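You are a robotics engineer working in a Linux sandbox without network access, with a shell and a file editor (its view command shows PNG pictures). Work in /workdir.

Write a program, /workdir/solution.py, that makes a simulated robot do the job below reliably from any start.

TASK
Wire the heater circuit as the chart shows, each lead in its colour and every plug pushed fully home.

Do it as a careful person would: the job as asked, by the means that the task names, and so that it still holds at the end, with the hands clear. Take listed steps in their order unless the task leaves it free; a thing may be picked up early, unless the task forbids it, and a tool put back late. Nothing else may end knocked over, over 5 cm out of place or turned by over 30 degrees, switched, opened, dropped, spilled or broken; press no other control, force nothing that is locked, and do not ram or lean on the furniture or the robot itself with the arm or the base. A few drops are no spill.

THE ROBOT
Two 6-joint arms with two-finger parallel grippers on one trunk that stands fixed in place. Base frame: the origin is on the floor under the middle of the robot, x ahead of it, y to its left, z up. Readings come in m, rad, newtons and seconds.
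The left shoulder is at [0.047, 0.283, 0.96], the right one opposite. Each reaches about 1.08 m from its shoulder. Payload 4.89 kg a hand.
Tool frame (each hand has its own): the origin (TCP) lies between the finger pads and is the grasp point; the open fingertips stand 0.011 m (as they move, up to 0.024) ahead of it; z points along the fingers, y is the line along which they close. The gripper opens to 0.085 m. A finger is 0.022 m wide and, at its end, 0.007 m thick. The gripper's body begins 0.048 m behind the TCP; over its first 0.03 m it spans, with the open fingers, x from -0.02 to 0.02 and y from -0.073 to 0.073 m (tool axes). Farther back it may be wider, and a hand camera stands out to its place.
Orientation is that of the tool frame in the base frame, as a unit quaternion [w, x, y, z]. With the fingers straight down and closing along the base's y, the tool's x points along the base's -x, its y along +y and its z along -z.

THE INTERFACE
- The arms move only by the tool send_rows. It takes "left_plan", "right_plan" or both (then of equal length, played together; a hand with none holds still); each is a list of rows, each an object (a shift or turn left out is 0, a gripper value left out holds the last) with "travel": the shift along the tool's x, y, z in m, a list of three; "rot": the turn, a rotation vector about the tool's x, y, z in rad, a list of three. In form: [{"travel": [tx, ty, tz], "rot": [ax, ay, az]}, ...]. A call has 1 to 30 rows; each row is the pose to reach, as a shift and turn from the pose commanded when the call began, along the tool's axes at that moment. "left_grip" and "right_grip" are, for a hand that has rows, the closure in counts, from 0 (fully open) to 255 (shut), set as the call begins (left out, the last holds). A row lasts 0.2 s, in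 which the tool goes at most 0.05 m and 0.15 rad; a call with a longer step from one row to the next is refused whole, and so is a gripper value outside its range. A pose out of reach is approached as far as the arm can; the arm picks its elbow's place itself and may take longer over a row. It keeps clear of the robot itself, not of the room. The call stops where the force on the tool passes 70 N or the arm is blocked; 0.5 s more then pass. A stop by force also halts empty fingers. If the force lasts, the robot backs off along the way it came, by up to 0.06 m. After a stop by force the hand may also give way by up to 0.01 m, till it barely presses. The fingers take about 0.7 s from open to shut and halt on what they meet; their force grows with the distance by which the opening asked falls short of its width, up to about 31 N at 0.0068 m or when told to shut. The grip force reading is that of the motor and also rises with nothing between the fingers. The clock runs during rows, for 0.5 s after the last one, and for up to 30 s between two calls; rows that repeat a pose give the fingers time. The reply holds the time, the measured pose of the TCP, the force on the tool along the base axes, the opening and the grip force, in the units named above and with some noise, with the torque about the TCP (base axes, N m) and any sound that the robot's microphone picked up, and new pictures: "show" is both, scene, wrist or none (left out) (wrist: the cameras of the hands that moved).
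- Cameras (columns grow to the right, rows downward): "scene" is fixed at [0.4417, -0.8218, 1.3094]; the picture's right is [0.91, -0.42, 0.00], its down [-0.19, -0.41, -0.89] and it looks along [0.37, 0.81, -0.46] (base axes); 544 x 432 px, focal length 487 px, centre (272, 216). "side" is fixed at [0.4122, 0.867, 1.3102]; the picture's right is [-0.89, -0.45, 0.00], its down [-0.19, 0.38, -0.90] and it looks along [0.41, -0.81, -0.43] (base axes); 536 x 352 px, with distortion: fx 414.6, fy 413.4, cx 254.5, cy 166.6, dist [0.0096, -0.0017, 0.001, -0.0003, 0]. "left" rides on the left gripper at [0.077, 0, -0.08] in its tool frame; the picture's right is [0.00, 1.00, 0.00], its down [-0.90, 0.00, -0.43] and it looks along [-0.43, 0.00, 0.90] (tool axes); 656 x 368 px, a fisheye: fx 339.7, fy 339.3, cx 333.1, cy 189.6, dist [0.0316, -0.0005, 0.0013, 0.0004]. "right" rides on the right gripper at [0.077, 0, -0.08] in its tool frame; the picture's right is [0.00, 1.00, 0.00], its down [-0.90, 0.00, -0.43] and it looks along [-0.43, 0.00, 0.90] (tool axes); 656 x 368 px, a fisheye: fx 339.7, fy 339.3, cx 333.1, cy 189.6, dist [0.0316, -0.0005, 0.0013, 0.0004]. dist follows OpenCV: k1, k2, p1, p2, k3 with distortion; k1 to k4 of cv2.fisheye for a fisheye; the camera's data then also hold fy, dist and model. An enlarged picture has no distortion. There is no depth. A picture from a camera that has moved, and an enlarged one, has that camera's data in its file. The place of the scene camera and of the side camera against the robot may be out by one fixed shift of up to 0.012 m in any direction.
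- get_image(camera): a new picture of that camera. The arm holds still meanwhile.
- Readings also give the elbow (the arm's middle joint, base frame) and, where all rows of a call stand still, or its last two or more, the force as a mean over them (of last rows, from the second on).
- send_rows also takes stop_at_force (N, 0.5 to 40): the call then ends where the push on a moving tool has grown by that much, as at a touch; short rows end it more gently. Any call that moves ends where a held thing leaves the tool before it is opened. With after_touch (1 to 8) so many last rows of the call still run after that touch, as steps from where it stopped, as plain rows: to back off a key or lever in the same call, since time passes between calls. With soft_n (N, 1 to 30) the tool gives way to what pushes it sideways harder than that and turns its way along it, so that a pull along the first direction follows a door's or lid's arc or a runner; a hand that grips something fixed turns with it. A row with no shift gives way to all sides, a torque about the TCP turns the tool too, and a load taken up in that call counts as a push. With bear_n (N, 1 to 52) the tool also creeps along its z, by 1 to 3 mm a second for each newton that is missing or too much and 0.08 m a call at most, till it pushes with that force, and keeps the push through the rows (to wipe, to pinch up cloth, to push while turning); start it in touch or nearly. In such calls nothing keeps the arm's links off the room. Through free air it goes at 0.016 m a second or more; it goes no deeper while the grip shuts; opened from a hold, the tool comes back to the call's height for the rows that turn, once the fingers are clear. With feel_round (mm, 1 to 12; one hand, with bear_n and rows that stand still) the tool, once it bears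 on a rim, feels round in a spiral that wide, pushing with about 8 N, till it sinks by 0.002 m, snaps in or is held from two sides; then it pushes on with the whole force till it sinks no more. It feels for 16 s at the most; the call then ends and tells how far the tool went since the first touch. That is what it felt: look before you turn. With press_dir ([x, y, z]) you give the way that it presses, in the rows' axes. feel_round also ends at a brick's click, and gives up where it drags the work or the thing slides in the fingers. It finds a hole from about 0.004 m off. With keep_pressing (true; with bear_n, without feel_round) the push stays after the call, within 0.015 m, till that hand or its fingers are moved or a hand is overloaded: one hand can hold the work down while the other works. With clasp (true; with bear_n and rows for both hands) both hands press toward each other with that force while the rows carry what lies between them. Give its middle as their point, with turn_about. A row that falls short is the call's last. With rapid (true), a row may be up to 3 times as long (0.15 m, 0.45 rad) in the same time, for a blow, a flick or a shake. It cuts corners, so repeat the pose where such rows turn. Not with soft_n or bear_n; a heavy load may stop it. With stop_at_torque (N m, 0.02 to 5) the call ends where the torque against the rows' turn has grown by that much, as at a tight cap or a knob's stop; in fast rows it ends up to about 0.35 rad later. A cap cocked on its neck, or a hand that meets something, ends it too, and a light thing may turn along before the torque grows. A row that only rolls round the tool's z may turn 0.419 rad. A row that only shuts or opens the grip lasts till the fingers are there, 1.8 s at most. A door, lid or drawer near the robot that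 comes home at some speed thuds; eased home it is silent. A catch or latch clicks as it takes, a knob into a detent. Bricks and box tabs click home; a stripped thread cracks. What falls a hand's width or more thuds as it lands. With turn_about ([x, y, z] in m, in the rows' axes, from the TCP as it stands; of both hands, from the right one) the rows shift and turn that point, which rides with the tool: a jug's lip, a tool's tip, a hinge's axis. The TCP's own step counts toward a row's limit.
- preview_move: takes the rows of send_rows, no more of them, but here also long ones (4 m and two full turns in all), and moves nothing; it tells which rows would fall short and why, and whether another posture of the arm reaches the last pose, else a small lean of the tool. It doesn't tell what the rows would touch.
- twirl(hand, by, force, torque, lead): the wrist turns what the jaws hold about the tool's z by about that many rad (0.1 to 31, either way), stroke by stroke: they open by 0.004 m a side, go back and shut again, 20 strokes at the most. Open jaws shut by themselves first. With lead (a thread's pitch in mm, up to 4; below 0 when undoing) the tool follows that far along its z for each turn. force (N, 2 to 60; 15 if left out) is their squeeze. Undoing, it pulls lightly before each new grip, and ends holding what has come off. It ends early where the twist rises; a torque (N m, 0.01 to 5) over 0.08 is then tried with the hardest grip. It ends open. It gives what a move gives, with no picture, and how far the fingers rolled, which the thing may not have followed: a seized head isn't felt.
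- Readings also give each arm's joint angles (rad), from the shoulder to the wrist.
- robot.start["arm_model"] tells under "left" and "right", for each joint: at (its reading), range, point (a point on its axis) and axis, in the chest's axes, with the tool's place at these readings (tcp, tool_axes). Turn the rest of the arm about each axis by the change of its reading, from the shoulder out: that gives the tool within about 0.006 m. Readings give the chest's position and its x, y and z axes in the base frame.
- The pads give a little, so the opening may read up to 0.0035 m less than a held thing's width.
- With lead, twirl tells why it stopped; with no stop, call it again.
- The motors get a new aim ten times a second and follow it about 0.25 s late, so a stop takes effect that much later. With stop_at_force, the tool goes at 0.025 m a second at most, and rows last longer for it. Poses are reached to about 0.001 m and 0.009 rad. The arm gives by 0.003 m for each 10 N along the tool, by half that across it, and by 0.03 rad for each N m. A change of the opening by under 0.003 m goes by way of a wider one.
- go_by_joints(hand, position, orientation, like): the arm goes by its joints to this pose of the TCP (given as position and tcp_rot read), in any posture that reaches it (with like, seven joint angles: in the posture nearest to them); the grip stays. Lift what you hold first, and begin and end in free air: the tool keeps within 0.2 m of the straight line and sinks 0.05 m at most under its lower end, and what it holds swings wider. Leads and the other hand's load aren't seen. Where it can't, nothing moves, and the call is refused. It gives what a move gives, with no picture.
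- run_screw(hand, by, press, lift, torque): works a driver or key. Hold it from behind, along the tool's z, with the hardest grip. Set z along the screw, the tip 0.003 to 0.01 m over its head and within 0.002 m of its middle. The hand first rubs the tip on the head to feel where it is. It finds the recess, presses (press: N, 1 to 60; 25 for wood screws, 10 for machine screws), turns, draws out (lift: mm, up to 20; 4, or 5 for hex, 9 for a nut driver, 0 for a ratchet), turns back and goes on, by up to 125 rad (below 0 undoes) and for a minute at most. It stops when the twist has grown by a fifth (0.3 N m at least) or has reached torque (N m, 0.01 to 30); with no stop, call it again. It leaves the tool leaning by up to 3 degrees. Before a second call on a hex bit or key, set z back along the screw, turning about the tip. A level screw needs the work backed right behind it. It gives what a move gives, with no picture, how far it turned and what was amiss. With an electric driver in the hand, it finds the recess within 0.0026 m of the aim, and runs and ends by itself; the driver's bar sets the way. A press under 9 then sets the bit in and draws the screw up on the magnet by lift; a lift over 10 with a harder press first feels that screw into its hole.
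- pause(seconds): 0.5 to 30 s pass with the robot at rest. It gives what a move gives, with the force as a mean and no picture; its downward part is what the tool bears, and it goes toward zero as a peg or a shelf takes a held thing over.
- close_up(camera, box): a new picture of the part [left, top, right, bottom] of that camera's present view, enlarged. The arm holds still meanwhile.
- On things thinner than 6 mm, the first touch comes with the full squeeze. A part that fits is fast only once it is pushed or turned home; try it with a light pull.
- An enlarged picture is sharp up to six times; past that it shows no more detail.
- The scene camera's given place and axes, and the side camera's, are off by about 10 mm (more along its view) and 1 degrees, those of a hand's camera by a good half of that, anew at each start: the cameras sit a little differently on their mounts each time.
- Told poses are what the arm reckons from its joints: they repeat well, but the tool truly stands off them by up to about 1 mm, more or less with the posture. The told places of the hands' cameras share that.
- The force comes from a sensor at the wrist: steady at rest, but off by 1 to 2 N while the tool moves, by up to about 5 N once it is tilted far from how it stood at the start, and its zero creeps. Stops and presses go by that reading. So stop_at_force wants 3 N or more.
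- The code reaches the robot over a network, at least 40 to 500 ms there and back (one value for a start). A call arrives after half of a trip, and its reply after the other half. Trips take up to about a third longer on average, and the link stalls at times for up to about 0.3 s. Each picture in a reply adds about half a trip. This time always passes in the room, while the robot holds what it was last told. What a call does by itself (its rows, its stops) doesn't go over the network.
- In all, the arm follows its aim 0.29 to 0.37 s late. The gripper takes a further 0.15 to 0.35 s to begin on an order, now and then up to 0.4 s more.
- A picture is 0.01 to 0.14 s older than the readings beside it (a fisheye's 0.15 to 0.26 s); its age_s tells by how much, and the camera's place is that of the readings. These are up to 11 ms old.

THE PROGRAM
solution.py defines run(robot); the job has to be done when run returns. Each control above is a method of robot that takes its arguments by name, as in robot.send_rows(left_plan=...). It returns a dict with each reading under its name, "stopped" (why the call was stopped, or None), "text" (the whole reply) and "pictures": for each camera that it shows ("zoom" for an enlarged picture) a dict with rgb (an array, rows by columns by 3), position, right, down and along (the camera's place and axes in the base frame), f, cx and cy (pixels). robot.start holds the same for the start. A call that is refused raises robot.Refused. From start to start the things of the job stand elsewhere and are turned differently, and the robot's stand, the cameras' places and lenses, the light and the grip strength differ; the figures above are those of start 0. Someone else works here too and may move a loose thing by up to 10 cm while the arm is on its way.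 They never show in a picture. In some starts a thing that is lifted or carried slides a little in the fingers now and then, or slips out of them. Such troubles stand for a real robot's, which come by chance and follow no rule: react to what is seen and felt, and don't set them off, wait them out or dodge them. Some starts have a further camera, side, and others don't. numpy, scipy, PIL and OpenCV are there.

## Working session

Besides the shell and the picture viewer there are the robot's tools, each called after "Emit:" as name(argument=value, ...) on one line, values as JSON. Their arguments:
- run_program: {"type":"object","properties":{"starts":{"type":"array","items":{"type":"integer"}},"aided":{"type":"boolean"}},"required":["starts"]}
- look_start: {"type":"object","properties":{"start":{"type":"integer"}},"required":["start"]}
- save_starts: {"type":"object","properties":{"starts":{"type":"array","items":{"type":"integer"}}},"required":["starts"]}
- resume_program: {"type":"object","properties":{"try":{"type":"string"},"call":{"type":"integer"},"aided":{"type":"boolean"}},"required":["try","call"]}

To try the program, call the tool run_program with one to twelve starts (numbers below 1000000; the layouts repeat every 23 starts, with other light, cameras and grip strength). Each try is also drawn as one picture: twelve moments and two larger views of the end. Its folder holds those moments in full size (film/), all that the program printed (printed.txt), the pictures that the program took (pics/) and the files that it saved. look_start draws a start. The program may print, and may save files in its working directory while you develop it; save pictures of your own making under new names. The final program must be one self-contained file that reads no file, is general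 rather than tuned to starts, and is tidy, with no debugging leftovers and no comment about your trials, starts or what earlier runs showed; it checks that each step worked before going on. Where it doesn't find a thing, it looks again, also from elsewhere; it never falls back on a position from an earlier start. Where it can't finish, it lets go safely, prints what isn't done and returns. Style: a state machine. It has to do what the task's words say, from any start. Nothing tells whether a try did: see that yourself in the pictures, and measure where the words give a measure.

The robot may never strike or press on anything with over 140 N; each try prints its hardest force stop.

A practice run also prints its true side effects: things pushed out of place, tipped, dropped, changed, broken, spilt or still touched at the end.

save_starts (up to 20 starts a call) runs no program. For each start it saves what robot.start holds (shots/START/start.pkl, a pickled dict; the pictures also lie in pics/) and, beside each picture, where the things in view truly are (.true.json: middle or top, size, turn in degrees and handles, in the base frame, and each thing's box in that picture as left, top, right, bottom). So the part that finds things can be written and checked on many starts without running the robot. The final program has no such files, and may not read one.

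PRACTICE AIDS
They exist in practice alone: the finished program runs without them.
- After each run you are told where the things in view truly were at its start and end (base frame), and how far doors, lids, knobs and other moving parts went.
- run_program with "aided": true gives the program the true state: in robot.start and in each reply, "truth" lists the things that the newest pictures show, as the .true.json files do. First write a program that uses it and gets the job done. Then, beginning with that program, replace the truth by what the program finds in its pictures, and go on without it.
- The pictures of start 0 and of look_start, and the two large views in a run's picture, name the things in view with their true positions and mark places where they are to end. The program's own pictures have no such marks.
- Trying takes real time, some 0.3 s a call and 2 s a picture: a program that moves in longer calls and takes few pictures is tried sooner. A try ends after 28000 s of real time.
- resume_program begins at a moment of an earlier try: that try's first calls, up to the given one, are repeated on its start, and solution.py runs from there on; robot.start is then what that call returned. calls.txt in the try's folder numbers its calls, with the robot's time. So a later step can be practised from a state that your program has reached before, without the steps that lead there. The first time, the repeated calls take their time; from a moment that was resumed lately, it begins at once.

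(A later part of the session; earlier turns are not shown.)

```bash
cd /workdir && cat src/40_gripper.py src/50_arms.py src/60_plan.py
```

```text
# ---------------------------------------------------------------- the gripper's shape

FINGER_TIP, FINGER_HALF_WIDTH = 0.024, 0.011
WIDE, NARROW, SHUT = 0.085, 0.019, 0.0
GRIP_AT = -0.007

# Boxes in the tool frame around the nearly shut gripper: fingers, links, body and camera.
GRIPPER_BOXES = np.array([
    ([-0.011, -0.022, -0.012], [0.011, 0.022, 0.024]), ([-0.014, -0.040, -0.035], [0.014, 0.040, -0.012]),
    ([-0.020, -0.057, -0.055], [0.020, 0.057, -0.035]), ([-0.020, -0.067, -0.100], [0.020, 0.067, -0.055]),
    ([-0.036, -0.036, -0.170], [0.036, 0.036, -0.100]), ([-0.055, -0.016, -0.120], [-0.030, 0.016, -0.082]),
    ([0.064, -0.014, -0.110], [0.100, 0.014, -0.074])])
GRIPPER_POINTS = np.concatenate([box_points(low, high, 0.018) for low, high in GRIPPER_BOXES])


def tip_depth(lean):
    """How far the fingers' lowest corner lies under the TCP."""
    return FINGER_TIP * math.cos(lean) + FINGER_HALF_WIDTH * abs(math.sin(lean))


def hide_fingers(view):
    """Marks in view.clear what the wide open fingers leave of the picture."""
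    place, axes = view.tool
    view.clear = np.ones(view.rgb.shape[:2], np.uint8)
    for low, high in (([-0.013, 0.040, -0.035], [0.013, 0.053, 0.009]),
                      ([-0.013, 0.045, -0.035], [0.013, 0.060, 0.002]),
                      ([-0.021, 0.025, -0.070], [0.021, 0.085, -0.024])):
        for side in (1, -1):
            points = place + box_points(low, high, 0.01) * [1, side, 1] @ axes.T
            cv2.fillConvexPoly(view.clear, cv2.convexHull(view.project(points).astype(np.int32)), 0)
    return view


# ---------------------------------------------------------------- arms

class Arm:
    """An arm's joints, to tell beforehand which poses it reaches."""

    def __init__(self, start, name):
        model = start["arm_model"][name]
        chest, axes = np.array(start["chest position"]), np.array(start["chest axes"])
        used = np.any(model["axis"], axis=1)
        self.angles, self.limits = np.array(model["at"])[used], np.array(model["range"])[used]
        self.points = chest + np.array(model["point"])[used] @ axes
        self.ways = unit(np.array(model["axis"])[used] @ axes)
        self.tool = chest + np.array(model["tcp"]) @ axes, (np.array(model["tool_axes"]) @ axes).T

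    def forward(self, angles):
        """The tool's pose, and how each joint shifts and turns it."""
        shift, rotation, points, ways = np.zeros(3), np.eye(3), [], []
        for point, way, step in zip(self.points, self.ways, turn(self.ways * (angles - self.angles)[:, None])):
            points.append(shift + rotation @ point)
            ways.append(rotation @ way)
            rotation = rotation @ step
            shift = points[-1] - rotation @ point
        place = shift + rotation @ self.tool[0]
        return place, rotation @ self.tool[1], np.c_[np.cross(ways, place - np.array(points)), ways].T

    def reaches(self, place, yaw, lean):
        """Whether the pose lies well inside all joints' ranges; yaw counts full turns of the wrist."""
        goal, angles = hand_axes(yaw, lean), self.angles.copy()
        angles[-1] += (yaw - math.atan2(-self.tool[1][0, 1], self.tool[1][1, 1])) * np.sign(self.ways[-1, 2])
        for _ in range(25):
            at, axes, slopes = self.forward(angles)
            error = np.r_[place - at, Rotation.from_matrix(goal @ axes.T).as_rotvec()]
            if np.linalg.norm(error) < 1e-3:
                return bool(np.all(np.abs(angles - self.limits.mean(1)) < np.ptp(self.limits, axis=1) / 2 - 0.06)
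                            and np.linalg.svd(slopes)[1][-1] > 0.035)
            step = np.linalg.lstsq(slopes, error, rcond=None)[0]
            angles += step / max(1, np.abs(step).max() / 0.3)
        return False


class Hand:
    """One arm with its gripper and camera. Poses are (place, axes) of the tool."""

    def __init__(self, robot, name):
        self.robot, self.name = robot, name
        self.arm = Arm(robot.start, name)
        self.read(robot.start)
        self.aim = place, axes = self.pose
        self.lens = View(robot.start["pictures"][name])
        self.told_mount = (self.lens.told_origin - place) @ axes, axes.T @ self.lens.told_axes
        self.camera_error = np.zeros(6)

    def read(self, reply):
        w, x, y, z = reply[self.name + "_tcp_rot"]
        self.pose = (np.array(reply[self.name + "_position"], float),
                     Rotation.from_quat([x, y, z, w]).as_matrix())
        self.force = np.array(reply.get(self.name + "_mean force", reply[self.name + "_force"]), float)
        self.opening = reply[self.name + "_opening"]

    @property
    def mount(self):
        """The camera's true place and axes in the tool frame."""
        place, axes = self.told_mount
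        return place + axes @ self.camera_error[:3], axes @ turn(self.camera_error[3:])

    def rows(self, path, step=0.04, swing=0.13, start=None):
        """The poses, a row apart, that lead through a path from start or the present aim."""
        poses, (place, axes) = [], start or self.aim
        for goal, goal_axes in path:
            rotation = Rotation.from_matrix(axes.T @ goal_axes).as_rotvec()
            count = max(1, math.ceil(max(np.linalg.norm(goal - place) / step,
                                         np.linalg.norm(rotation) / swing)))
            poses += [(place + (goal - place) * k / count, axes @ turn(rotation * k / count))
                      for k in range(1, count + 1)]
            place, axes = np.array(goal, float), goal_axes
        return poses

    def plan(self, poses):
        place, axes = self.aim
        return [{"travel": ((p - place) @ axes).tolist(),
                 "rot": Rotation.from_matrix(axes.T @ a).as_rotvec().tolist()} for p, a in poses]

    def go(self, *path, step=0.04, **options):
        """Follows a path of poses; True if nothing stopped it."""
        return play({self: self.rows(path, step)}, **options)

    def look(self, points=None):
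        """A picture taken at rest in free air: the whole view, or enlarged around some points."""
        for _ in range(4):
            if points is None:
                view = View(self.robot.get_image(camera=self.name)["pictures"][self.name])
            else:
                view = View(self.robot.close_up(camera=self.name, box=self.box(points))["pictures"]["zoom"])
            axes = view.told_axes @ self.told_mount[1].T
            view.tool = view.told_origin - axes @ self.told_mount[0], axes
            moved = np.linalg.norm(view.tool[0] - self.pose[0])
            self.pose = self.aim = view.tool
            if moved < 0.0012:
                break
        return view.correct(self.camera_error)

    def box(self, points):
        """The square of the camera's view that holds these points."""
        (place, axes), (offset, camera) = self.pose, self.mount
        self.lens.origin, self.lens.axes = place + axes @ offset, axes @ camera
        pixels = self.lens.project(points)
        half = int(np.clip(np.ptp(pixels, axis=0).max() / 2 + 8, 55, self.lens.size[1] // 2))
        middle = np.clip((pixels.min(0) + pixels.max(0)) / 2, half, self.lens.size - half).astype(int)
        return [*(middle - half).tolist(), *(middle + half).tolist()]

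    def pose_to_see(self, point, way, distance, roll=0.0):
        """The pose that puts the camera at a distance from a point, looking at it this way."""
        place, axes = self.mount
        right = unit(np.cross(UP, way))
        camera = np.array([right, np.cross(way, right), way]).T @ turn([0, 0, roll]) @ turn([-0.1, 0, 0])
        tool = camera @ axes.T
        return point - distance * way - tool @ place, tool


def play(moves, opening=None, rest=2, **options):
    """Plays rows of poses on one hand or both; True if nothing stopped them."""
    count = max(len(poses) for poses in moves.values()) + rest
    robot = next(iter(moves)).robot
    for first in range(0, count, 30):
        call, ends = dict(options), {}
        for hand, poses in moves.items():
            part = (poses + poses[-1:] * count)[first:min(first + 30, count)]
            call[hand.name + "_plan"], ends[hand] = hand.plan(part), part[-1]
            if opening is not None:
                call[hand.name + "_grip"] = round(255 * (1 - opening / WIDE))
        reply = robot.send_rows(**call)
        for hand in moves:
            hand.read(reply)
            hand.aim = hand.pose if reply["stopped"] else ends[hand]
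        if reply["stopped"]:
            return False
    return True


# ---------------------------------------------------------------- choosing the next plug

LEANS, CABLE_LEAN = (0.26, 0.17, 0.35, 0.43), 0.05
CARRY_HEIGHT = 0.09
STAND_OFF = PIN_TIP + 0.014
# A lead that hangs from a level plug has its other end so far behind that plug, and
# so much further down than its cable is long.
HANG_BACK, HANG_EXTRA = 0.085, 0.035


@dataclass
class Grip:
    """How a plug sits in the fingers: its middle in the tool frame, and the lean that levels it."""
    offset: np.ndarray
    lean: float

    @classmethod
    def of(cls, plug, pose):
        place, axes = pose
        return cls((plug.middle - place) @ axes, math.asin(axes[:, 2] @ heading(plug.yaw)) - plug.pitch)

    def pose(self, middle, yaw):
        """The tool's pose that puts the plug's middle there, level and pointing that way."""
        axes = hand_axes(yaw, self.lean)
        return middle - axes @ self.offset, axes


@dataclass
class Move:
    """A plug, the hand that takes it with this yaw and lean, and its way to a socket.

    The route holds the plug's places and yaws. landing is where its other end is to be laid.
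    A move with no socket is a tug: its plug stands for the piece of cable that is pulled.
    """
    plug: Plug
    hand: Hand
    yaw: float
    lean: float
    route: list
    socket: int = None
    landing: np.ndarray = None


def grasp_pose(plug, lean, bench):
    """The fingers across the barrel, their tips as low as the bench allows."""
    axes, spot = hand_axes(plug.yaw, lean), plug.at(GRIP_AT)
    floor = max(bench, spot[2] - 0.008)
    return spot - (floor + tip_depth(lean) - spot[2]) / math.cos(lean) * axes[:, 2], axes


def swept_distance(points, pose):
    """How far points are from the space that the gripper sweeps on its way down to a pose."""
    below = points[:, None] - np.arange(0, 0.065, 0.005)[:, None] * UP
    return box_distance((below - pose[0]) @ pose[1], GRIPPER_BOXES).min(1, initial=np.inf)


def plug_clearance(plug, pose):
    return (swept_distance(plug.body, pose) - BODY_RADII).min()


def case_clearance(row, pose):
    return row.clearance(pose[0] + GRIPPER_POINTS @ pose[1].T).min()


def wrist_yaws(yaw):
    """The ways round to a heading that the wrist has room for."""
    return [way for way in (yaw, yaw - math.copysign(math.tau, yaw)) if abs(way) < 3.6]


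class Planner:
    """Weighs the plugs of a survey against each other. setbacks are the moves that went wrong."""

    def __init__(self, survey, hands, setbacks):
        self.survey, self.row, self.hands, self.setbacks = survey, survey.row, hands, setbacks
        self.plugs = survey.plugs
        self.loose = [p for p in self.plugs if p.socket is None]
        self.taken = {p.socket: p for p in self.plugs if p.socket is not None}

    def targets(self, plug):
        """The sockets that a plug may go to, each with the one for its lead's other end."""
        pairs = [(a, b) for colour, a, b in CHART if colour == plug.colour]
        pairs += [(b, a) for a, b in pairs]
        if plug.mate and plug.mate.socket is not None:
            return [(a, b) for a, b in pairs if b == plug.mate.socket and a not in self.taken]
        pairs = [pair for pair in pairs if all(self.taken.get(k, plug) is plug for k in pair)]
        rivals = [p for p in self.loose if p.colour == plug.colour and p not in (plug, plug.mate)]
        if len(pairs) > 2 and rivals:
            leftmost = np.mean([p.middle[1] for p in rivals]) < (plug.middle[1] + (plug.mate or plug).middle[1]) / 2
            pairs = pairs[0::2] if leftmost else pairs[1::2]
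        return pairs

    def blocked(self, plug, pose, wired):
        """Whether the cases or these wired plugs keep the tool from a pose, or the plug from rising."""
        close = [p for p in wired if p is not plug and np.linalg.norm(p.middle - plug.middle) < 0.13]
        return case_clearance(self.row, pose) < 0.003 or any(
            plug_clearance(p, pose) < 0.002 or plan_distance(plug.body, p.body).min() < 0.012 for p in close)

    def hindrance(self, plug, pose):
        """What it costs to take a plug with the tool at this pose, for all that is in the way."""
        if self.blocked(plug, pose, self.taken.values()):
            return math.inf
        cost = 0.0
        for other in self.plugs:
            cable = other.cable[plan_distance(other.cable, plug.middle[None]) < 0.12]
            cost += min(ramp(swept_distance(cable, pose), 0.005, 0.001).sum() * 0.6, 6)
            if other is not plug:
                cost += 16 * ramp(plug_clearance(other, pose), 0.002, -0.003)
        return cost

    def regret(self, plug):
        """What it costs to try again where it went wrong before."""
        return 6 * sum(move.plug.near(plug) for move in self.setbacks)

    def unrest(self, spots, lead):
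        """How bad each spot is for a loose plug to lie on till it is picked up."""
        cost = 10 * ramp(self.row.clearance(spots), 0.11, 0.05) \
            + 12 * ramp(self.survey.value(self.survey.margin, spots), 0.06, 0.015)
        for other in self.plugs:
            if other not in lead:
                wired = other.socket is not None
                cost += 7 * ramp(plan_distance(spots, other.body), 0.075 if wired else 0.06, 0.02)
                cost += (5 if wired else 2) * ramp(plan_distance(spots, other.cable), 0.05, 0.01)
        for move in self.setbacks:
            if move.landing is not None:
                cost += 4 * ramp(plan_distance(spots, move.landing[None]), 0.07, 0.02)
        return cost

    def burial(self, plug, pair):
        """What it costs that the wired lead will hang over loose plugs of others, or shut them in."""
        wired = [*self.taken.values(), *(seated(self.row, k) for k in pair)]
        ends = self.row.local(self.row.places[list(pair)])[:, 1]
        depth = 0.03 + (CABLE_LENGTH[plug.colour] - 0.5 * np.ptp(ends)) / 2
        others = [p for p in self.loose if p not in (plug, plug.mate)]
        places = {p: self.row.local(p.middle) for p in others}
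        under = [p for p, (x, y, _) in places.items() if x > -depth and abs(y - ends.mean()) < np.ptp(ends) / 2 + 0.04]
        shut = [p for p in others if all(self.blocked(p, grasp_pose(p, lean, self.row.bench), wired) for lean in LEANS)]
        return sum(4 if p.mate in under else 1.5 for p in under) \
            + sum(3 if p.mate in others and p.mate not in shut else 15 for p in shut)

    def landings(self, plug, pair):
        """Where the other end may lie, with the cost, the best first; None leaves it where it is."""
        mate, row, length = plug.mate, self.row, CABLE_LENGTH[plug.colour]
        if plug.gap > HOME_GAP or mate and mate.socket is not None:
            return [(0.0, None)]
        here, there = row.local(row.places[list(pair)])[:, 1]
        x, y = np.meshgrid(np.arange(-0.20, -0.119, 0.02), np.arange(-length + 0.04, length - 0.039, 0.02))
        x, y = x[np.abs(y) > 0.095], y[np.abs(y) > 0.095]
        spots = row.place(x, here + y, 0.0)
        costs = 3 + self.unrest(spots, (plug, mate)) + 1.5 * (y * (there - here) < 0) \
            + 6 * np.abs(np.abs(y) - 0.6 * length) + 8 * ramp(-np.sign(row.places[pair[1], 1]) * spots[:, 1], 0.03, 0.12)
        options = [(costs[k], spots[k]) for k in np.argsort(costs)[:24:3]]
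        if mate and plug.socket is None:
            span = plan_distance(row.place(np.array([-0.04, -0.09]), here, 0.0), mate.middle[None])
            if span.min() > 0.08 and span.max() < length - 0.045:
                options.append((self.unrest(mate.middle[None], (plug, mate))[0], None))
        return sorted(options, key=lambda option: option[0])

    def route(self, plug, yaw, socket, landing):
        """The plug's places and yaws from where it is to just before a socket."""
        row = self.row
        x, y, _ = row.local(plug.middle)
        goal, swing = row.local(row.places[socket])[1], yaw - row.yaw
        way = []
        if plug.socket is not None:
            x = -STAND_OFF
            way.append((x, y, SOCKET_HEIGHT, swing))
        lane = -0.06 - 0.013 * abs(swing)
        way.append((x, y, CARRY_HEIGHT, swing))
        if landing is None:
            way += [(min(x, lane), y, CARRY_HEIGHT, swing),
                    ((min(x, lane) + lane) / 2, (y + goal) / 2, CARRY_HEIGHT, swing / 2)]
        else:
            x, spot, _ = row.local(landing) + [HANG_BACK, 0, 0]
            touch = CABLE_LENGTH[plug.colour] + HANG_EXTRA
            way += [(min(x, lane), y, 0.18, swing / 2), (x, y, touch + 0.055, 0), (x, spot, touch + 0.055, 0),
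                    (x, spot, touch - 0.045, 0)]
        way += [(-0.06, goal, CARRY_HEIGHT, 0), (-STAND_OFF, goal, SOCKET_HEIGHT + 0.012, 0),
                (-STAND_OFF, goal, SOCKET_HEIGHT, 0)]
        if plug.gap > HOME_GAP:
            del way[1:]
        return [(row.place(x, y, height), row.yaw + swing) for x, y, height, swing in way]

    def passable(self, hand, grip, route):
        """Whether the arm gets along a route, clear of the cases."""
        for (start, first), (end, last) in zip(route, route[1:]):
            for share in (0.25, 0.5, 0.75, 1):
                pose = grip.pose(start + share * (end - start), first + share * (last - first))
                if case_clearance(self.row, pose) < 0.004:
                    return False
        return all(hand.arm.reaches(grip.pose(middle, yaw)[0], yaw, grip.lean) for middle, yaw in route)

    def moves(self, plug, pair):
        """The first way found to bring a plug to the first socket of a pair, with its cost."""
        row, socket = self.row, pair[0]
        poses = {lean: grasp_pose(plug, lean, row.bench) for lean in LEANS}
        hindrances = {lean: self.hindrance(plug, pose) + 3 * abs(lean - LEANS[0]) for lean, pose in poses.items()}
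        hands = sorted(self.hands, key=lambda h: -SIDE[h.name] * (plug.middle[1] + row.places[socket, 1]))
        grasps = [(hand, lean, yaw) for lean in sorted(LEANS, key=hindrances.get) if hindrances[lean] < 14
                  for hand in hands for yaw in wrist_yaws(plug.yaw)
                  if hand.arm.reaches(poses[lean][0], yaw, lean)
                  and hand.arm.reaches(Grip.of(plug, poses[lean]).pose(row.places[socket], row.yaw)[0], row.yaw, lean)]
        for cost, landing in self.landings(plug, pair):
            for hand, lean, yaw in grasps:
                route = self.route(plug, yaw, socket, landing)
                if self.passable(hand, Grip.of(plug, poses[lean]), route):
                    return cost + hindrances[lean], Move(plug, hand, yaw, lean, route, socket, landing)
        return math.inf, None

    def best_move(self):
        """Finishes a lead before it starts another, and lays a lead anew only as a last resort."""
        options = []
        for plug in self.plugs:
            cost = self.regret(plug) + 10 * ramp(plug.score, 0.6, 0.3)
            if plug.gap > HOME_GAP:
                options.append((cost, plug, (plug.socket, None)))
                continue
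            for pair in self.targets(plug):
                if plug.socket is not None:
                    options.append((cost + 13 + 3 * (pair[0] != plug.socket), plug, pair))
                elif plug.mate and plug.mate.socket is not None:
                    options.append((cost, plug, pair))
                else:
                    way = abs(plug.middle[1] - self.row.places[pair[0], 1])
                    options.append((cost + 14 + self.burial(plug, pair) + 4 * way, plug, pair))
        least, best = math.inf, None
        for cost, plug, pair in sorted(options, key=lambda option: option[0]):
            if cost < least:
                extra, move = self.moves(plug, pair)
                if cost + extra < least:
                    least, best = cost + extra, move
        return best

    def slack(self, plug, spots, used=0.0):
        """What it costs to bring a lead to these spots, held so far from a plug, if its mate is wired."""
        if not plug.mate or plug.mate.socket is None:
            return np.zeros(len(spots))
        span = plan_distance(spots, plug.mate.at(SLEEVE_END)[None]) + used
        return 30 * ramp(span - CABLE_LENGTH[plug.colour], -0.07, -0.02)

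    def best_tug(self):
        """Draws a plug that cannot be taken out into the open by its cable."""
        ways = np.array([heading(yaw) for yaw in np.arange(0, math.tau, math.tau / 12)])
        shifts = np.concatenate([0.05 * ways, 0.08 * ways])
        options = []
        for plug in self.loose:
            unrest = self.unrest(plug.middle + shifts, (plug, plug.mate)) + 10 * ramp(plug.score, 0.6, 0.3)
            for k in range(4, min(len(plug.cable) - 2, 36), 3):
                way = unit((plug.cable[k - 2] - plug.cable[k + 2]) * [1, 1, 0])
                piece = Plug(plug.colour, plug.cable[k] - GRIP_AT * way, math.atan2(way[1], way[0]))
                place, axes = grasp_pose(piece, CABLE_LEAN, self.row.bench)
                costs = unrest + self.slack(plug, piece.middle + shifts, k * STRIDE) + 3 * unit(shifts) @ way \
                    + 25 * k * STRIDE + self.regret(piece) + 2 * self.hindrance(piece, (place, axes))
                for cost, shift in sorted(zip(costs, shifts), key=lambda option: option[0])[:3]:
                    cost += sum(self.hindrance(replace(piece, middle=piece.middle + step), (place + step, axes))
                                for step in (shift / 2, shift)) / 2
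                    options.append((cost, piece, shift, Grip.of(piece, (place, axes))))
        for cost, piece, shift, grip in sorted(options, key=lambda option: option[0]):
            hand = self.hands[int(piece.middle[1] < 0)]
            for yaw in wrist_yaws(piece.yaw) if cost < math.inf else ():
                route = [(piece.middle + step, yaw) for step in (0.01 * UP, 0.01 * UP + shift, 0.003 * UP + shift)]
                if self.passable(hand, grip, route):
                    return Move(piece, hand, yaw, CABLE_LEAN, route)
        return None

    def resting_place(self, plug, near):
        """A free spot on the bench for a plug that is in the fingers."""
        x, y = np.meshgrid(np.arange(-0.19, -0.099, 0.015), self.row.local(near)[1] + np.arange(-0.1, 0.101, 0.02))
        spots = self.row.place(x.ravel(), y.ravel(), 0.0)
        costs = self.unrest(spots, (plug, plug.mate)) + self.slack(plug, spots) + 20 * plan_distance(spots, near[None])
        return spots[costs.argmin()]
```

```bash
cd /workdir && cat src/70_job.py dev/spy.py; cat dev/lib.py dev/t13.py dev/t17.py; cat mk.sh lg.sh tr.sh sv.py mkres.py
```

```text
# ---------------------------------------------------------------- the job

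# Survey poses of the left hand (x, y, z, lean); the right hand's are their mirror images.
INNER, MIDDLE, OUTER = (0.62, 0.11, 1.015, 0.17), (0.757, 0.26, 1.02, 0.0), (0.62, 0.42, 1.015, 0.17)
# Shifts of those poses, for looking again from elsewhere.
OUTLOOKS = ((0.0, 0.0, 0.0), (-0.05, 0.03, 0.03), (0.03, -0.03, 0.05), (-0.09, 0.0, 0.08))
# Calibration views of a socket: yaw, tilt downward, roll and distance of the camera.
CALIBRATION_VIEWS = ((0, 0.8, 0, 0.24), (-0.45, 0.9, -0.5, 0.24), (-0.45, 0.6, 0.5, 0.22), (0, 0.45, 0, 0.2),
                     (0.45, 0.6, -0.5, 0.22), (0.45, 0.9, 0.5, 0.24), (0, 0.7, 0, 0.17))
# The doubt about a plug's pose (see fit_plug): on the bench, in a socket, and in the fingers
# as it was taken, after a slide, and after its tip has touched the panel.
LYING, SEATED = (0.005, 0.004, 0.001, 0.08, 0.03), (0.004, 0.0005, 0.0002, 0.02, 0.015)
HELD, SLID = (0.002, 0.0012, 0.0007, 0.015, 0.04), (0.006, 0.0012, 0.005, 0.015, 0.22)
TOUCHED = (0.0005, 0.0012, 0.004, 0.015, 0.15)
CRUISE_HEIGHT, HOVER_HEIGHT = 0.22, 0.06
PIN_LENGTH = PIN_TIP - BARREL_FRONT
ARM_STIFFNESS, HOME_FORCE = 3300.0, 20.0
MOST_ROUNDS, MOST_MISSES = 45, 3


def survey_pose(hand, pose, outlook=0):
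    x, y, z, lean = pose
    return np.array([x, SIDE[hand.name] * y, z]) + OUTLOOKS[outlook], hand_axes(0, lean)


def fly(paths, **options):
    """Moves hands briskly through the free air above the instruments; True if nothing stopped them."""
    return play({hand: hand.rows(path, 0.09, 0.27) for hand, path in paths.items()}, rapid=True, **options)


class Job:
    """The state machine. Each state is a method that returns the next state.

    calibrate -> look_round -> inspect -> choose -> approach -> grasp -> carry -> align -> insert
    -> release -> look_round, till choose finds all plugs home and leads to finish. A step that
    fails leads to set_down if a plug is in the fingers, else to let_go, and on to look_round.
    """

    def __init__(self, robot):
        self.hands = [Hand(robot, name) for name in HANDS]
        self.row = self.survey = self.planner = None
        self.sockets = {}       # hand -> the sockets' places as that hand sees them
        self.wired = {}         # socket -> the gap between its plug and the panel
        self.plugs = []
        self.setbacks = []
        self.move = self.grip = self.hole = self.trouble = None
        self.outlook = self.rounds = self.misses = 0
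        self.touched = False

    # ---- steps that the states share

    def above(self, place):
        return np.array([place[0], place[1], max(place[2], self.row.bench + CRUISE_HEIGHT)])

    def visit(self, hand, path, **options):
        """Flies one hand along a path while the other makes way."""
        other = self.hands[hand is self.hands[0]]
        return fly({hand: path, other: [survey_pose(other, OUTER)]}, **options)

    def sweep(self):
        """Pictures of the whole bench, three from each hand."""
        views = {hand: [] for hand in self.hands}
        stations = [(INNER, OUTER), (MIDDLE, MIDDLE), (OUTER, INNER)]
        if self.move and self.move.hand.name == "left":
            stations = stations[1:] + stations[:1]
        for poses in stations:
            fly({hand: [survey_pose(hand, pose, self.outlook)] for hand, pose in zip(self.hands, poses)}, opening=WIDE)
            for hand in self.hands:
                views[hand].append(hide_fingers(hand.look()))
        return views

    def elsewhere(self, state, trouble):
        """Goes back to a state that looks, this time from other places, while there are any."""
        self.outlook += 1
        if self.outlook < len(OUTLOOKS):
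            return state
        self.trouble = trouble
        return self.finish

    def measure_gap(self, socket):
        """How far a socket's plug stands off its panel, from a close view; None if it has no plug."""
        row, hand = self.row, self.hands[int(self.row.places[socket, 1] < 0)]
        place = self.sockets[hand][socket]
        for side in (0.0, 0.3, -0.3):
            self.visit(hand, [hand.pose_to_see(place - 0.01 * row.inward, heading(row.yaw + side, -0.95), 0.26)])
            view = hand.look(np.array([place + 0.014 * UP, place - 0.045 * row.inward]))
            hole, score = fit_socket(view, row, place, plugged=True)
            home = replace(seated(row, socket), middle=hole - BARREL_FRONT * row.inward)
            plug = fit_plug(view, row, home, SEATED)
            if score > 0.55 and plug.score > 0.95:
                return (home.middle - plug.middle) @ row.inward
            if fit_socket(view, row, place)[1] > 0.6:
                break
        return None

    def tip_at(self, depth):
        """The pose that puts the pin's tip so deep into its socket."""
        return self.grip.pose(self.hole + (depth - PIN_TIP) * self.row.inward, self.row.yaw)

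    def push(self, free, *depths):
        """Aims the pin's tip at these depths in turn. Returns the force against it and its true depth."""
        hand = self.move.hand
        hand.go(*map(self.tip_at, depths), step=0.003)
        tip = hand.pose[0] + hand.pose[1] @ self.grip.offset + PIN_TIP * self.row.inward
        return (free - hand.force) @ self.row.inward, (tip - self.hole) @ self.row.inward

    def holding(self):
        """Whether the opening matches what the move is to hold."""
        radius = CABLE_RADIUS if self.move.socket is None else BARREL_RADIUS
        return -0.003 < self.move.hand.opening - 2 * radius < 0.002

    # ---- states

    def calibrate(self):
        views = self.sweep()
        discs = {hand: [d for view in views[hand] for d in find_discs(view, heading(0))] for hand in self.hands}
        places = find_row(sum(discs.values(), []))
        if places is None:
            return self.elsewhere(self.calibrate, "the sockets were not found")
        yaw = Row(places).yaw
        for hand, socket in zip(self.hands[::-1], (6, 2)):
            for turned, tilt, roll, distance in CALIBRATION_VIEWS:
                fly({hand: [hand.pose_to_see(places[socket], heading(yaw + turned, -tilt), distance, roll)]})
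                discs[hand] += find_discs(hand.look(), heading(yaw))
            fly({hand: [survey_pose(hand, OUTER)]}, rest=0)
            hand.camera_error, self.sockets[hand], miss = calibrate(name_discs(discs[hand], places, 0.025), places)
            if miss > 0.0006:
                return self.elsewhere(self.calibrate, "a camera could not be calibrated")
        left, right = (self.sockets[hand] for hand in self.hands)
        self.row = Row(np.vstack([left[:5], right[5:]]))
        self.outlook = 0
        return self.look_round

    def look_round(self):
        self.rounds += 1
        if self.trouble or self.rounds > MOST_ROUNDS:
            self.trouble = self.trouble or "too many attempts failed"
            return self.finish
        self.survey = Survey(self.row, sum(self.sweep().values(), []))
        return self.inspect

    def inspect(self):
        """Looks closely at the sockets last worked on or in doubt, and at all once all are wired."""
        sockets = range(len(SOCKETS))
        worked = (self.move.socket, self.move.plug.socket) if self.move else ()
        due = [k for k in sockets if k in worked or self.survey.holds(k) != (k in self.wired)]
        if len({*due, *self.wired}) == len(SOCKETS):
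            due = sockets
        for socket in due:
            self.wired[socket] = self.measure_gap(socket)
            if self.wired[socket] is None:
                del self.wired[socket]
        return self.choose

    def choose(self):
        self.survey.find_leads(self.wired, self.plugs)
        self.plugs = self.survey.plugs
        if not self.undone():
            return self.finish
        self.planner = Planner(self.survey, self.hands, self.setbacks)
        self.move = self.planner.best_move() or (self.planner.best_tug() if self.outlook else None)
        if self.move is None:
            return self.elsewhere(self.look_round, "no plug can be taken")
        self.outlook = self.misses = 0
        self.touched = False
        return self.approach

    def approach(self):
        """Hovers over the plug and measures where it lies now."""
        move, hand = self.move, self.move.hand
        place, axes = grasp_pose(move.plug, move.lean, self.row.bench)
        halfway = (hand.aim[0] + self.above(place)) / 2, hand_axes(move.yaw / 2, move.lean)
        if not (self.visit(hand, [halfway, (self.above(place), axes)], opening=NARROW, rest=0)
                and hand.go((place + HOVER_HEIGHT * UP, axes), rest=1)):
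            return self.let_go
        if move.socket is not None:
            plug = fit_plug(hand.look(), self.row, move.plug, LYING)
            if plug.score < 0.8:
                return self.let_go
            move.yaw += plug.yaw - move.plug.yaw
            move.plug = plug
        return self.grasp

    def grasp(self):
        """Feels its way down to the bench, or goes down beside a wired plug, and shuts the fingers."""
        move, hand = self.move, self.move.hand
        place, axes = grasp_pose(move.plug, move.lean, self.row.bench)
        if not hand.go((place + 0.03 * UP, axes), (place + 0.015 * UP, axes), rest=0):
            return self.let_go
        feel = 0.005 * (move.plug.socket is None)
        rows = [(place + height * UP, axes) for height in np.r_[0.012:0.004:-0.003, 0.0045:-feel - 0.001:-0.0015]]
        touched = not play({hand: rows}, rest=0, stop_at_force=4)
        if hand.pose[0][2] > place[2] + 0.0065:
            return self.let_go
        hand.go((hand.pose[0] + 0.0005 * UP if touched else place, axes), opening=SHUT, rest=2)
        if not self.holding():
            return self.let_go
        self.grip = Grip.of(move.plug, hand.pose)
        self.grip.offset[1] = 0.0
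        return self.carry

    def carry(self):
        move, hand = self.move, self.move.hand
        poses = [self.grip.pose(middle, yaw) for middle, yaw in move.route]
        rows = hand.rows(poses[:1], 0.005 if move.plug.socket is not None else 0.02)
        rows += hand.rows(poses[1:], 0.008 if move.socket is None else 0.03, start=poses[0])
        arrived = play({hand: rows})
        if move.socket is None or not self.holding():
            return self.let_go
        return self.align if arrived else self.set_down

    def align(self):
        """Measures the plug in the fingers and its socket in one picture."""
        move, hand, row = self.move, self.move.hand, self.row
        place, axes = hand.pose
        guess = Plug(move.plug.colour, place + axes @ self.grip.offset, row.yaw)
        socket = self.sockets[hand][move.socket]
        view = hand.look(np.array([guess.at(SLEEVE_END - 0.008), socket + 0.013 * UP]))
        plug = fit_plug(view, row, guess, TOUCHED if self.touched else HELD, held=True)
        slid = fit_plug(view, row, guess, SLID, held=True)
        if slid.score > plug.score + 0.05:
            plug = slid
        hole, score = fit_socket(view, row, socket)
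        self.hole = hole if score > 0.5 else socket
        grip = Grip.of(plug, view.tool)
        home = grip.pose(self.hole - BARREL_FRONT * row.inward, row.yaw)
        if plug.score < 0.35 or grip.lean > 0.6 or case_clearance(row, home) < 0.002:
            return self.set_down
        self.grip = grip
        return self.insert

    def insert(self):
        """Enters the socket in short stages, then pushes till the plug stands firm at full depth."""
        hand = self.move.hand
        free = hand.force
        force, depth = self.push(free, -0.005, 0.005)
        if force < 8:
            force, depth = self.push(free, 0.011)
        if force < 8:
            aim = PIN_LENGTH + 0.001
            for _ in range(3):
                aim += (HOME_FORCE - force) / ARM_STIFFNESS
                force, depth = self.push(free, aim)
                if force > HOME_FORCE - 5:
                    break
        if not self.holding():
            return self.let_go
        if depth > PIN_LENGTH - 0.004:
            hand.go((hand.pose[0] + 0.0006 * self.row.inward, hand.pose[1]), rest=0)
            return self.release
        self.touched = abs(depth) < 0.006
        if self.touched:
            self.grip.offset -= depth * self.row.inward @ hand.pose[1]
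        self.push(free, PIN_TIP - STAND_OFF)
        self.misses += 1
        return self.align if self.misses < MOST_MISSES else self.set_down

    def set_down(self):
        """Lays the plug in the fingers on a free spot of the bench."""
        hand = self.move.hand
        place, axes = hand.aim
        offset = axes @ self.grip.offset
        spot = self.planner.resting_place(self.move.plug, place + offset) - offset
        height = max(place[2], spot[2] + CARRY_HEIGHT)
        hand.go((np.r_[place[:2], height], axes), (np.r_[spot[:2], height], axes), (spot + 0.04 * UP, axes), step=0.02)
        hand.go((np.r_[hand.aim[0][:2], spot[2]], axes), step=0.002, rest=0, stop_at_force=5)
        return self.let_go

    def let_go(self):
        self.setbacks.append(self.move)
        return self.release

    def release(self):
        """Opens the fingers and takes the hand straight up."""
        hand = self.move.hand
        hand.go(hand.aim, opening=NARROW, rest=0)
        self.grip = None
        place, axes = hand.aim
        yaw = self.move.yaw + wrap(math.atan2(-axes[0, 1], axes[1, 1]) - self.move.yaw)
        rows = hand.rows([(place + 0.02 * UP, axes)], 0.01)
        rows += hand.rows([(self.above(place + 0.02 * UP), axes)], 0.045, start=rows[-1])
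        play({hand: rows}, rest=0)
        if 2.5 < abs(yaw) < 4:
            fly({hand: [(hand.aim[0], hand_axes(yaw / 2, self.move.lean))]}, rest=0)
        return self.look_round

    def finish(self):
        fly({hand: [survey_pose(hand, OUTER)] for hand in self.hands}, opening=WIDE)
        return self.report

    def report(self):
        undone = self.undone()
        print(f"Not done ({self.trouble}): {'; '.join(undone)}" if undone else "Done: all ten plugs are home.")

    def undone(self):
        """The leads of the chart that were not seen to join their sockets with both plugs home."""
        joined = {(p.socket, p.mate.socket) for p in self.plugs if p.mate and max(p.gap, p.mate.gap) <= HOME_GAP}
        return [f"the {colour} lead from {SOCKETS[a][0]} to {SOCKETS[b][0]}"
                for colour, a, b in CHART if (a, b) not in joined]

    def refused(self, refusal):
        """The state to go on with after a refused call: put down what is held, then end."""
        first, self.trouble = self.trouble is None, f"a call was refused: {refusal}"
        if not first:
            return self.report
        return self.set_down if self.grip else self.release if self.move else self.finish


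def run(robot):
    job = Job(robot)
    state = job.calibrate
    while state:
        try:
            state = state()
        except robot.Refused as refusal:
            state = job.refused(refusal)

# ======== development spy (not part of the final program)
import re, pickle as _pk, time as _tm, os as _os
_LOG=[]; _N=[0]; _V=[0]
def _mm(v): return np.round(np.asarray(v)*1e3,1).tolist()
def _dump(tag,**k):
    _LOG.append(tag); _pk.dump(k,open('d%03d_%s.pkl'%(_N[0],tag),'wb'))
def _vd(v): return dict(v.__dict__)
def _pd(p): return {k:(v if k!='mate' else None) for k,v in p.__dict__.items()}
class _Rob:
    def __init__(s,r): s.r=r; s.start=r.start; s.Refused=r.Refused
    def __getattr__(s,n):
        f=getattr(s.r,n)
        def g(**k):
            rep=f(**k); _N[0]+=1; _V[0]=rep.get('time',_V[0])
            if rep.get('stopped') and not (k.get('stop_at_force')==4): print('   #%d STOP'%_N[0],rep['stopped'][:150])
            for key in rep:
                if 'sound' in key and rep[key]: print('   #%d'%_N[0],key,rep[key])
            return rep
        return g
_fp=fit_plug
def fit_plug(view,row,plug,spread,held=False):
    q=_fp(view,row,plug,spread,held); F=turn(plug.yaw*UP); tag={LYING:'plug',SEATED:'seat',HELD:'held',SLID:'slid',TOUCHED:'touched'}[spread]
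    print('   fit',plug.colour,tag,plug.socket if tag=='seat' else '',_mm((q.middle-plug.middle)@F),'yaw %.1f pitch %.1f score %.2f'%(math.degrees(q.yaw-plug.yaw),math.degrees(q.pitch),q.score))
    _dump(tag,view=None if tag=='slid' else _vd(view),plug=_pd(plug),fit=_pd(q),spread=spread,places=row.places); return q
_fs=fit_socket
def fit_socket(view,row,place,**k):
    p,s=_fs(view,row,place,**k); print('   socket',_mm(p-place),'score %.2f'%s); _dump('socket',places=row.places,place=place,fit=p); return p,s
_Su=Survey.__init__
def _su(s,row,views,*a):
    _Su(s,row,views,*a); s._views=views
Survey.__init__=_su
_fl=Survey.find_leads
def _find(s,wired,*a):
    r=_fl(s,wired,*a); _dump('survey',places=s.row.places,views=[_vd(v) for v in s._views],wired=dict(wired))
    print('   wired',' '.join('%d:%.1f'%(k,wired[k]*1e3) for k in sorted(wired)),'loose',' '.join('%s(%d,%d,%d|%.2f>%s)'%(p.colour[:3],p.middle[0]*1e3,p.middle[1]*1e3,math.degrees(p.yaw),p.score,'-' if p.mate is None else p.mate.socket if p.mate.socket is not None else 'y%d'%(p.mate.middle[1]*1e3)) for p in s.plugs if p.socket is None)); return r
Survey.find_leads=_find
_pu=Job.push
def _push(s,free,*d,**k):
    r=_pu(s,free,*d,**k); h=s.move.hand; tip=h.pose[0]+h.pose[1]@s.grip.offset+PIN_TIP*s.row.inward-s.hole
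    print('   push %.1f tip %s F %.1f'%(d[-1]*1e3,_mm(tip),r[0]),np.round(h.force-free,1)[1:].tolist(),h.opening); return r
Job.push=_push
def _wrap(n):
    f=getattr(Job,n)
    def g(s):
        m=s.move
        if n=='look_round': _pk.dump({'err':[h.camera_error for h in s.hands],'sockets':[s.sockets[h] for h in s.hands],'wired':s.wired,'model':s.hands[0].robot.start['arm_model'],'mount':[h.told_mount for h in s.hands]},open('state%03d.pkl'%_N[0],'wb'))
        x=''
        if n=='approach': x='%s (%d,%d)%s %s yaw %d lean %d -> %s land %s'%(m.plug.colour,m.plug.middle[0]*1e3,m.plug.middle[1]*1e3,'' if m.plug.socket is None else ' FROM %d gap %.1f'%(m.plug.socket,m.plug.gap*1e3),m.hand.name,math.degrees(m.yaw),math.degrees(m.lean),m.socket if m.socket is not None else 'TUG %s'%_mm(m.route[-1][0]-m.plug.middle),None if m.landing is None else np.round(m.landing[:2]*1e3).astype(int).tolist())
        if n in('carry','let_go','set_down') and m: x='z %.1f open %.1f'%((m.hand.pose[0][2]-tip_depth(m.lean)-s.row.bench)*1e3,m.hand.opening*1e3)
        if n=='align' and s.misses: x='MISS %d'%s.misses
        print('#%d [%ds/%ds] %s %s'%(_N[0],_tm.time()-_T0[0],_V[0],n,x)); return f(s)
    setattr(Job,n,g)
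_T0=[0]
for _n in 'calibrate look_round inspect choose approach grasp carry align insert set_down let_go release finish'.split(): _wrap(_n)
_run0=run
def run(robot):
    import builtins
    global print
    f=open('log.txt','w'); t0=_T0[0]=_tm.time(); brief=[]
    def print(*a):
        t=' '.join(map(str,a)); f.write(t+'\n'); f.flush()
        if any(w in t for w in ('STOP','let_go','set_down','FROM','Not done','Done','sound','MISS','TUG')): brief.append(re.sub(r' \[.*?\]','',t,1)[:60 if t[0]!='N' else 200])
    try: _run0(_Rob(robot))
    finally: builtins.print(len(brief),'; '.join(brief[-3:]),int(_tm.time()-t0))
import glob,pickle,json,re,os,sys,time
import numpy as np,cv2
sys.path.insert(0,'/workdir')
from montage import montage
np.set_printoptions(precision=4,suppress=True,linewidth=200)
for _f in sorted(glob.glob('/workdir/src/*.py')): exec(compile(open(_f).read(),_f,'exec'))
def mkview(d):
    v=View.__new__(View); v.__dict__.update(d); return v
def truth(start):
    T={}
    for f in glob.glob(f'/workdir/shots/{start%23}/pics/*.true.json'):
        for t in json.load(open(f))['things']:
            if 'plug' in t['name']: T[tuple(t['centre'])]=(t['name'].split()[0],np.array(t['centre']),math.radians(t['yaw']+90))
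    return list(T.values())
def load(f):
    c=f+'.cache'
    L=pickle.load(open(f,'rb'))
    for k in ('survey','cal','fingers'): L[k]=[(e[0],mkview(e[1]),*e[2:]) for e in L[k]]
    if os.path.exists(c): L['err'],L['places']=pickle.load(open(c,'rb'))
    else:
        D={h:[d for hh,v,_ in L['survey'] if hh==h for d in find_discs(v,heading(0))] for h in HANDS}
        pl=find_row(D['left']+D['right']); row=Row(pl); L['err']={}; L['places']={}
        for h in HANDS:
            E=[d for hh,v,_ in L['cal'] if hh==h for d in find_discs(v,row.inward)]
            L['err'][h],L['places'][h],_=calibrate(name_discs(D[h]+E,pl,0.025),pl)
        pickle.dump((L['err'],L['places']),open(c,'wb'))
    for k in ('survey','cal','fingers'):
        for e in L[k]: e[1].correct(L['err'][e[0]]); e[1].tool=e[2]
    L['start']=int(re.search(r'start(\d+)',f).group(1)); L['row']=Row((L['places']['left']+L['places']['right'])/2)
    return L
LOGS=sorted(glob.glob('/workdir/runs/00[89]*/log.pkl'))
BGR={'red':(0,0,255),'black':(255,255,255),'yellow':(0,220,255),'blue':(255,120,0)}
def draw(S,T=None,scale=1.5):
    im=np.zeros((*S.top.shape[:2],3))+S.on_bench[...,None]*np.array([30,50,30])
    for i,c in enumerate(COLOURS): im+=np.clip(S.solid.max(0)[...,i:i+1],0,1)*np.array(BGR[c])*0.7
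    im=cv2.resize(np.clip(im,0,255).astype(np.uint8),None,fx=scale,fy=scale)
    px=lambda p: tuple(((S.cells(p)+0.5)*scale).astype(int).tolist())
    for p in S.plugs:
        cv2.arrowedLine(im,px(p.at(-0.017)),px(p.at(0.028)),(255,0,255) if p.socket is None else (0,255,0),1,tipLength=0.3)
        if p.cable is not None:
            for q in p.cable[::2]: cv2.circle(im,px(q),1 if q[2]-S.row.bench>0.008 else 0,(0,255,0),-1)
    return im[::-1,::-1].copy()
def overlay(v,plug=None,sock=None,row=None,scale=1):
    im=cv2.resize(v.rgb[...,::-1],None,fx=scale,fy=scale,interpolation=cv2.INTER_CUBIC).copy()
    def dot(P,c):
        for q in v.project(P): cv2.circle(im,tuple(np.rint(((q+0.5)*scale-0.5)*16).astype(int).tolist()),16,c,-1,cv2.LINE_AA,4)
    if plug is not None:
        F=turn(plug.yaw*UP)@turn([0,-plug.pitch,0]); P,_=plug_lines((v.origin-plug.middle)@F,False,plug.socket is None); dot(plug.middle+P@F.T,(0,255,0))
    if sock is not None:
        a=np.arange(0,6.28,0.3)[:,None]
        for r in (RING_RADIUS,DISC_RADIUS): dot(sock+r*(np.cos(a)*UP+np.sin(a)*row.left),(255,255,0))
    return im
exec(open('dev/lib.py').read())
class FH:
    def __init__(s,st,n): s.name=n; s.arm=Arm(st,n)
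st=pickle.load(open('shots/0/start.pkl','rb')); H=[FH(st,n) for n in HANDS]
def say(m): return 'None' if m is None else '%s(%d,%d)%s %s yaw %d lean %d ->%s land %s'%(m.plug.colour,m.plug.middle[0]*1e3,m.plug.middle[1]*1e3,m.plug.socket,m.hand.name,math.degrees(m.yaw),math.degrees(m.lean),m.socket,None if m.landing is None else np.round(m.landing[:2]*1e3))
def reload(f,before=()):
    D=pickle.load(open(f,'rb')); S=Survey(Row(D['places']),[mkview(v) for v in D['views']]); S.find_leads({k:0.0 if isinstance(g,str) else g for k,g in D['wired'].items()},before); return S
def explain(Pl):
    for p in Pl.plugs:
        hs=['%.0f'%Pl.hindrance(p,grasp_pose(p,l,Pl.row.bench)) for l in LEANS]
        for pair in Pl.targets(p):
            c,m=Pl.moves(p,pair); print('  ',p.colour,np.round(p.middle[:2]*1e3),p.socket,'score %.2f'%p.score,pair,'hind',hs,'burial %.1f'%Pl.burial(p,pair),'extra %.1f'%c,say(m))
exec(open('dev/t13.py').read())
for f in ['runs/015_start17/d%03d_survey.pkl'%n for n in (53,101,149,196,244,253)]+['runs/015_start0/d265_survey.pkl']:
    S=reload(f); Pl=Planner(S,H,[]); t=time.time(); m=Pl.best_move(); t1=time.time(); g=Pl.best_tug()
    print(f[-22:-11],'%.1f'%(t1-t),say(m),'| tug %.1f'%(time.time()-t1),say(g),g and np.round((g.route[-1][0]-g.plug.middle)*1e3))
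for f in sorted(glob.glob('runs/016*/d*seat*90.pkl')):
    D=pickle.load(open(f,'rb')); v=mkview(D['view']); row=Row(D['places'])
    hole,sc=fit_socket(v,row,D['place'],True)
    p=Plug(D['colour'],hole-BARREL_FRONT*row.inward,row.yaw,socket=D['k']); q=fit_plug(v,row,p,SEATED)
    print(f[-14:],'%.2f %5.2f (%.2f) open %.2f'%(sc,(p.middle-q.middle)@row.inward*1e3,q.score,fit_socket(v,row,D['place'])[1]))
#!/bin/bash
# mk.sh [extra files] : dev build with the spy
cd /workdir; cat src/*.py dev/spy.py "$@" > solution.py; python3 -c "import ast;ast.parse(open('solution.py').read())"
#!/bin/bash
# lg.sh RUNGLOB [full] : short form of the dev log
for d in /workdir/runs/$1*; do echo "== $(basename $d)"; if [ -n "$2" ]; then cat $d/log.txt; else grep -v -e "push " -e "] choose" -e "] insert" -e "] release" -e "] grasp" -e "] align" -e "] look_round" -e "   socket" -e "   wired" $d/log.txt; fi | cut -c1-260; done
#!/bin/bash
# tr.sh RUNGLOB : trouble lines with the move they belong to
for d in /workdir/runs/$1*; do echo "== $(basename $d) $(grep -c '] approach' $d/log.txt) moves"; awk '/\] approach/{a=$0; sub(/\[[^]]*\] approach/,"",a); f=""; if(a~/FROM|TUG/){print a; a=""}} /fit .* plug /{f=$NF} /STOP/{s=$0; sub(/.*hand\): /,"",s); st=substr(s,1,45)} /\] (let_go|set_down)|MISS/{x=$0; sub(/\[[^]]*\] /,"",x); print a, "| fit",f,"|",x,st; a=""; st=""} /^Not done/{print}' $d/log.txt | head -${2:-14} | cut -c1-190; done
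# sv.py RUN:CALL[:hand] ... : the survey picture nearest to y (or inner) at or before these calls, 2 columns
import sys,glob,pickle,cv2,numpy as np
from montage import montage
ims=[]
for a in sys.argv[1:]:
    r,c,*o=a.split(':'); d=glob.glob('runs/%s'%r)[0]; tag=o[0] if o and not o[0].lstrip('-').isdigit() else 'survey'
    fs=[f for f in sorted(glob.glob(d+'/d*_%s.pkl'%tag),key=lambda f:int(f.split('/')[-1][1:].split('_')[0])) if int(f.split('/')[-1][1:].split('_')[0])<=int(c)]
    D=pickle.load(open(fs[-1],'rb'))
    if tag=='survey':
        y=int(o[0])/1e3 if o else 0.11
        im=min(D['views'],key=lambda v:abs(v['told_origin'][1]-y))['rgb'][...,::-1][30:,:]
    else:
        im=D['view']['rgb'][...,::-1]
        if im.shape[0]>400: im=np.pad(cv2.resize(im,(338,338),interpolation=cv2.INTER_AREA),((0,0),(159,159),(0,0)))
        else: im=im[30:]
    im=im.copy(); cv2.putText(im,fs[-1][5:-4],(3,14),0,0.45,(0,255,255),1); ims.append(im)
cv2.imwrite('view/a.png',montage(ims,2))
# mkres.py RUNPREFIX CALL FIRSTSTATE [extra.py...] : dev build that resumes an earlier try
import sys,glob,pickle,base64,subprocess
d=glob.glob('/workdir/runs/%s*'%sys.argv[1])[0]; call=int(sys.argv[2])
fs=sorted(f for f in glob.glob(d+'/state*.pkl') if int(f[-7:-4])<=call) or sorted(glob.glob(d+'/state*.pkl'))[:1]
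st=pickle.load(open(fs[-1],'rb'))
open('/tmp/res.py','w').write('''
import base64 as _b
_ST=_pk.loads(_b.b64decode(%r)); _FIRST=%r; _N[0]=%d; Job.calibrate=lambda s:getattr(s,_FIRST)
_ji=Job.__init__
def _init(s,robot):
    pics={h:robot.r.get_image(camera=h)['pictures'][h] for h in HANDS}; _N[0]+=2
    robot.start={**robot.start,'arm_model':_ST['model'],'pictures':pics}
    if 'left_tcp_rot' not in robot.start: robot.start.update({k:v for k,v in robot.pause(seconds=0.5).items() if k!='pictures'})
    _ji(s,robot); s.wired={k:0.0 for k in _ST['wired']}; s.sockets={}
    for h,e,p,m in zip(s.hands,_ST['err'],_ST['sockets'],_ST['mount']): h.camera_error=e; s.sockets[h]=p; h.told_mount=m
    s.row=Row(np.vstack([_ST['sockets'][0][:5],_ST['sockets'][1][5:]]))
Job.__init__=_init
'''%(base64.b64encode(pickle.dumps(st)).decode(),sys.argv[3],call))
subprocess.run(['/workdir/mk.sh','/tmp/res.py',*sys.argv[4:]]); print(fs[-1],st['wired'])
```

```bash
cd /workdir && ls runs | tr '\n' ' '; echo; ls runs/018_start25/pics | head -40 | tr '\n' ' '; cat runs/018_start25/pics/$(ls runs/018_start25/pics | grep json | sed -n 10p); du -sh runs; df -h /workdir | tail -1; nproc; free -g
```

```text
003_start2 004_start2 005_start2 006_start0 006_start1 006_start11 006_start17 006_start3 006_start5 007_start11 007_start17 008_start11 008_start17 009_start1 009_start10 009_start13 009_start14 009_start16 009_start19 009_start2 009_start21 009_start3 009_start4 009_start7 009_start8 010_start2 011_start0 012_start2 013_start0 014_start0 015_start0 015_start17 015_start3 016_start17 017_start17 018_start24 018_start25 018_start27 018_start28 018_start29 018_start30 018_start31 018_start32 018_start33 018_start34 018_start35 018_start36 
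000_left.json 000_left.png 000_right.json 000_right.png 000_scene.json 000_scene.png 000_side.json 000_side.png 002_left.json 002_left.png 003_right.json 003_right.png 005_left.json 005_left.png 006_right.json 006_right.png 009_left.json 009_left.png 010_right.json 010_right.png 012_right.json 012_right.png 014_right.json 014_right.png 017_right.json 017_right.png 019_right.json 019_right.png 021_right.json 021_right.png 022_right.json 022_right.png 025_right.json 025_right.png 027_right.json 027_right.png 031_left.json 031_left.png 033_left.json 033_left.png {"position": [0.5316, -0.1087, 1.0833], "right": [0.0028, 1.0, 0.0015], "down": [0.8207, -0.0032, 0.5714], "along": [0.5714, -0.0004, -0.8207], "f": 339.7, "cx": 333.1, "cy": 189.6, "fy": 339.3, "dist": [0.0316, -0.0005, 0.0013, 0.0004], "model": "fisheye", "age_s": 0.228}4.1G	runs
/dev/vda        252G  5.6G   76G   7% /
2
               total        used        free      shared  buff/cache   available
Mem:               3           0           3           0           0           3
Swap:              0           0           0
```

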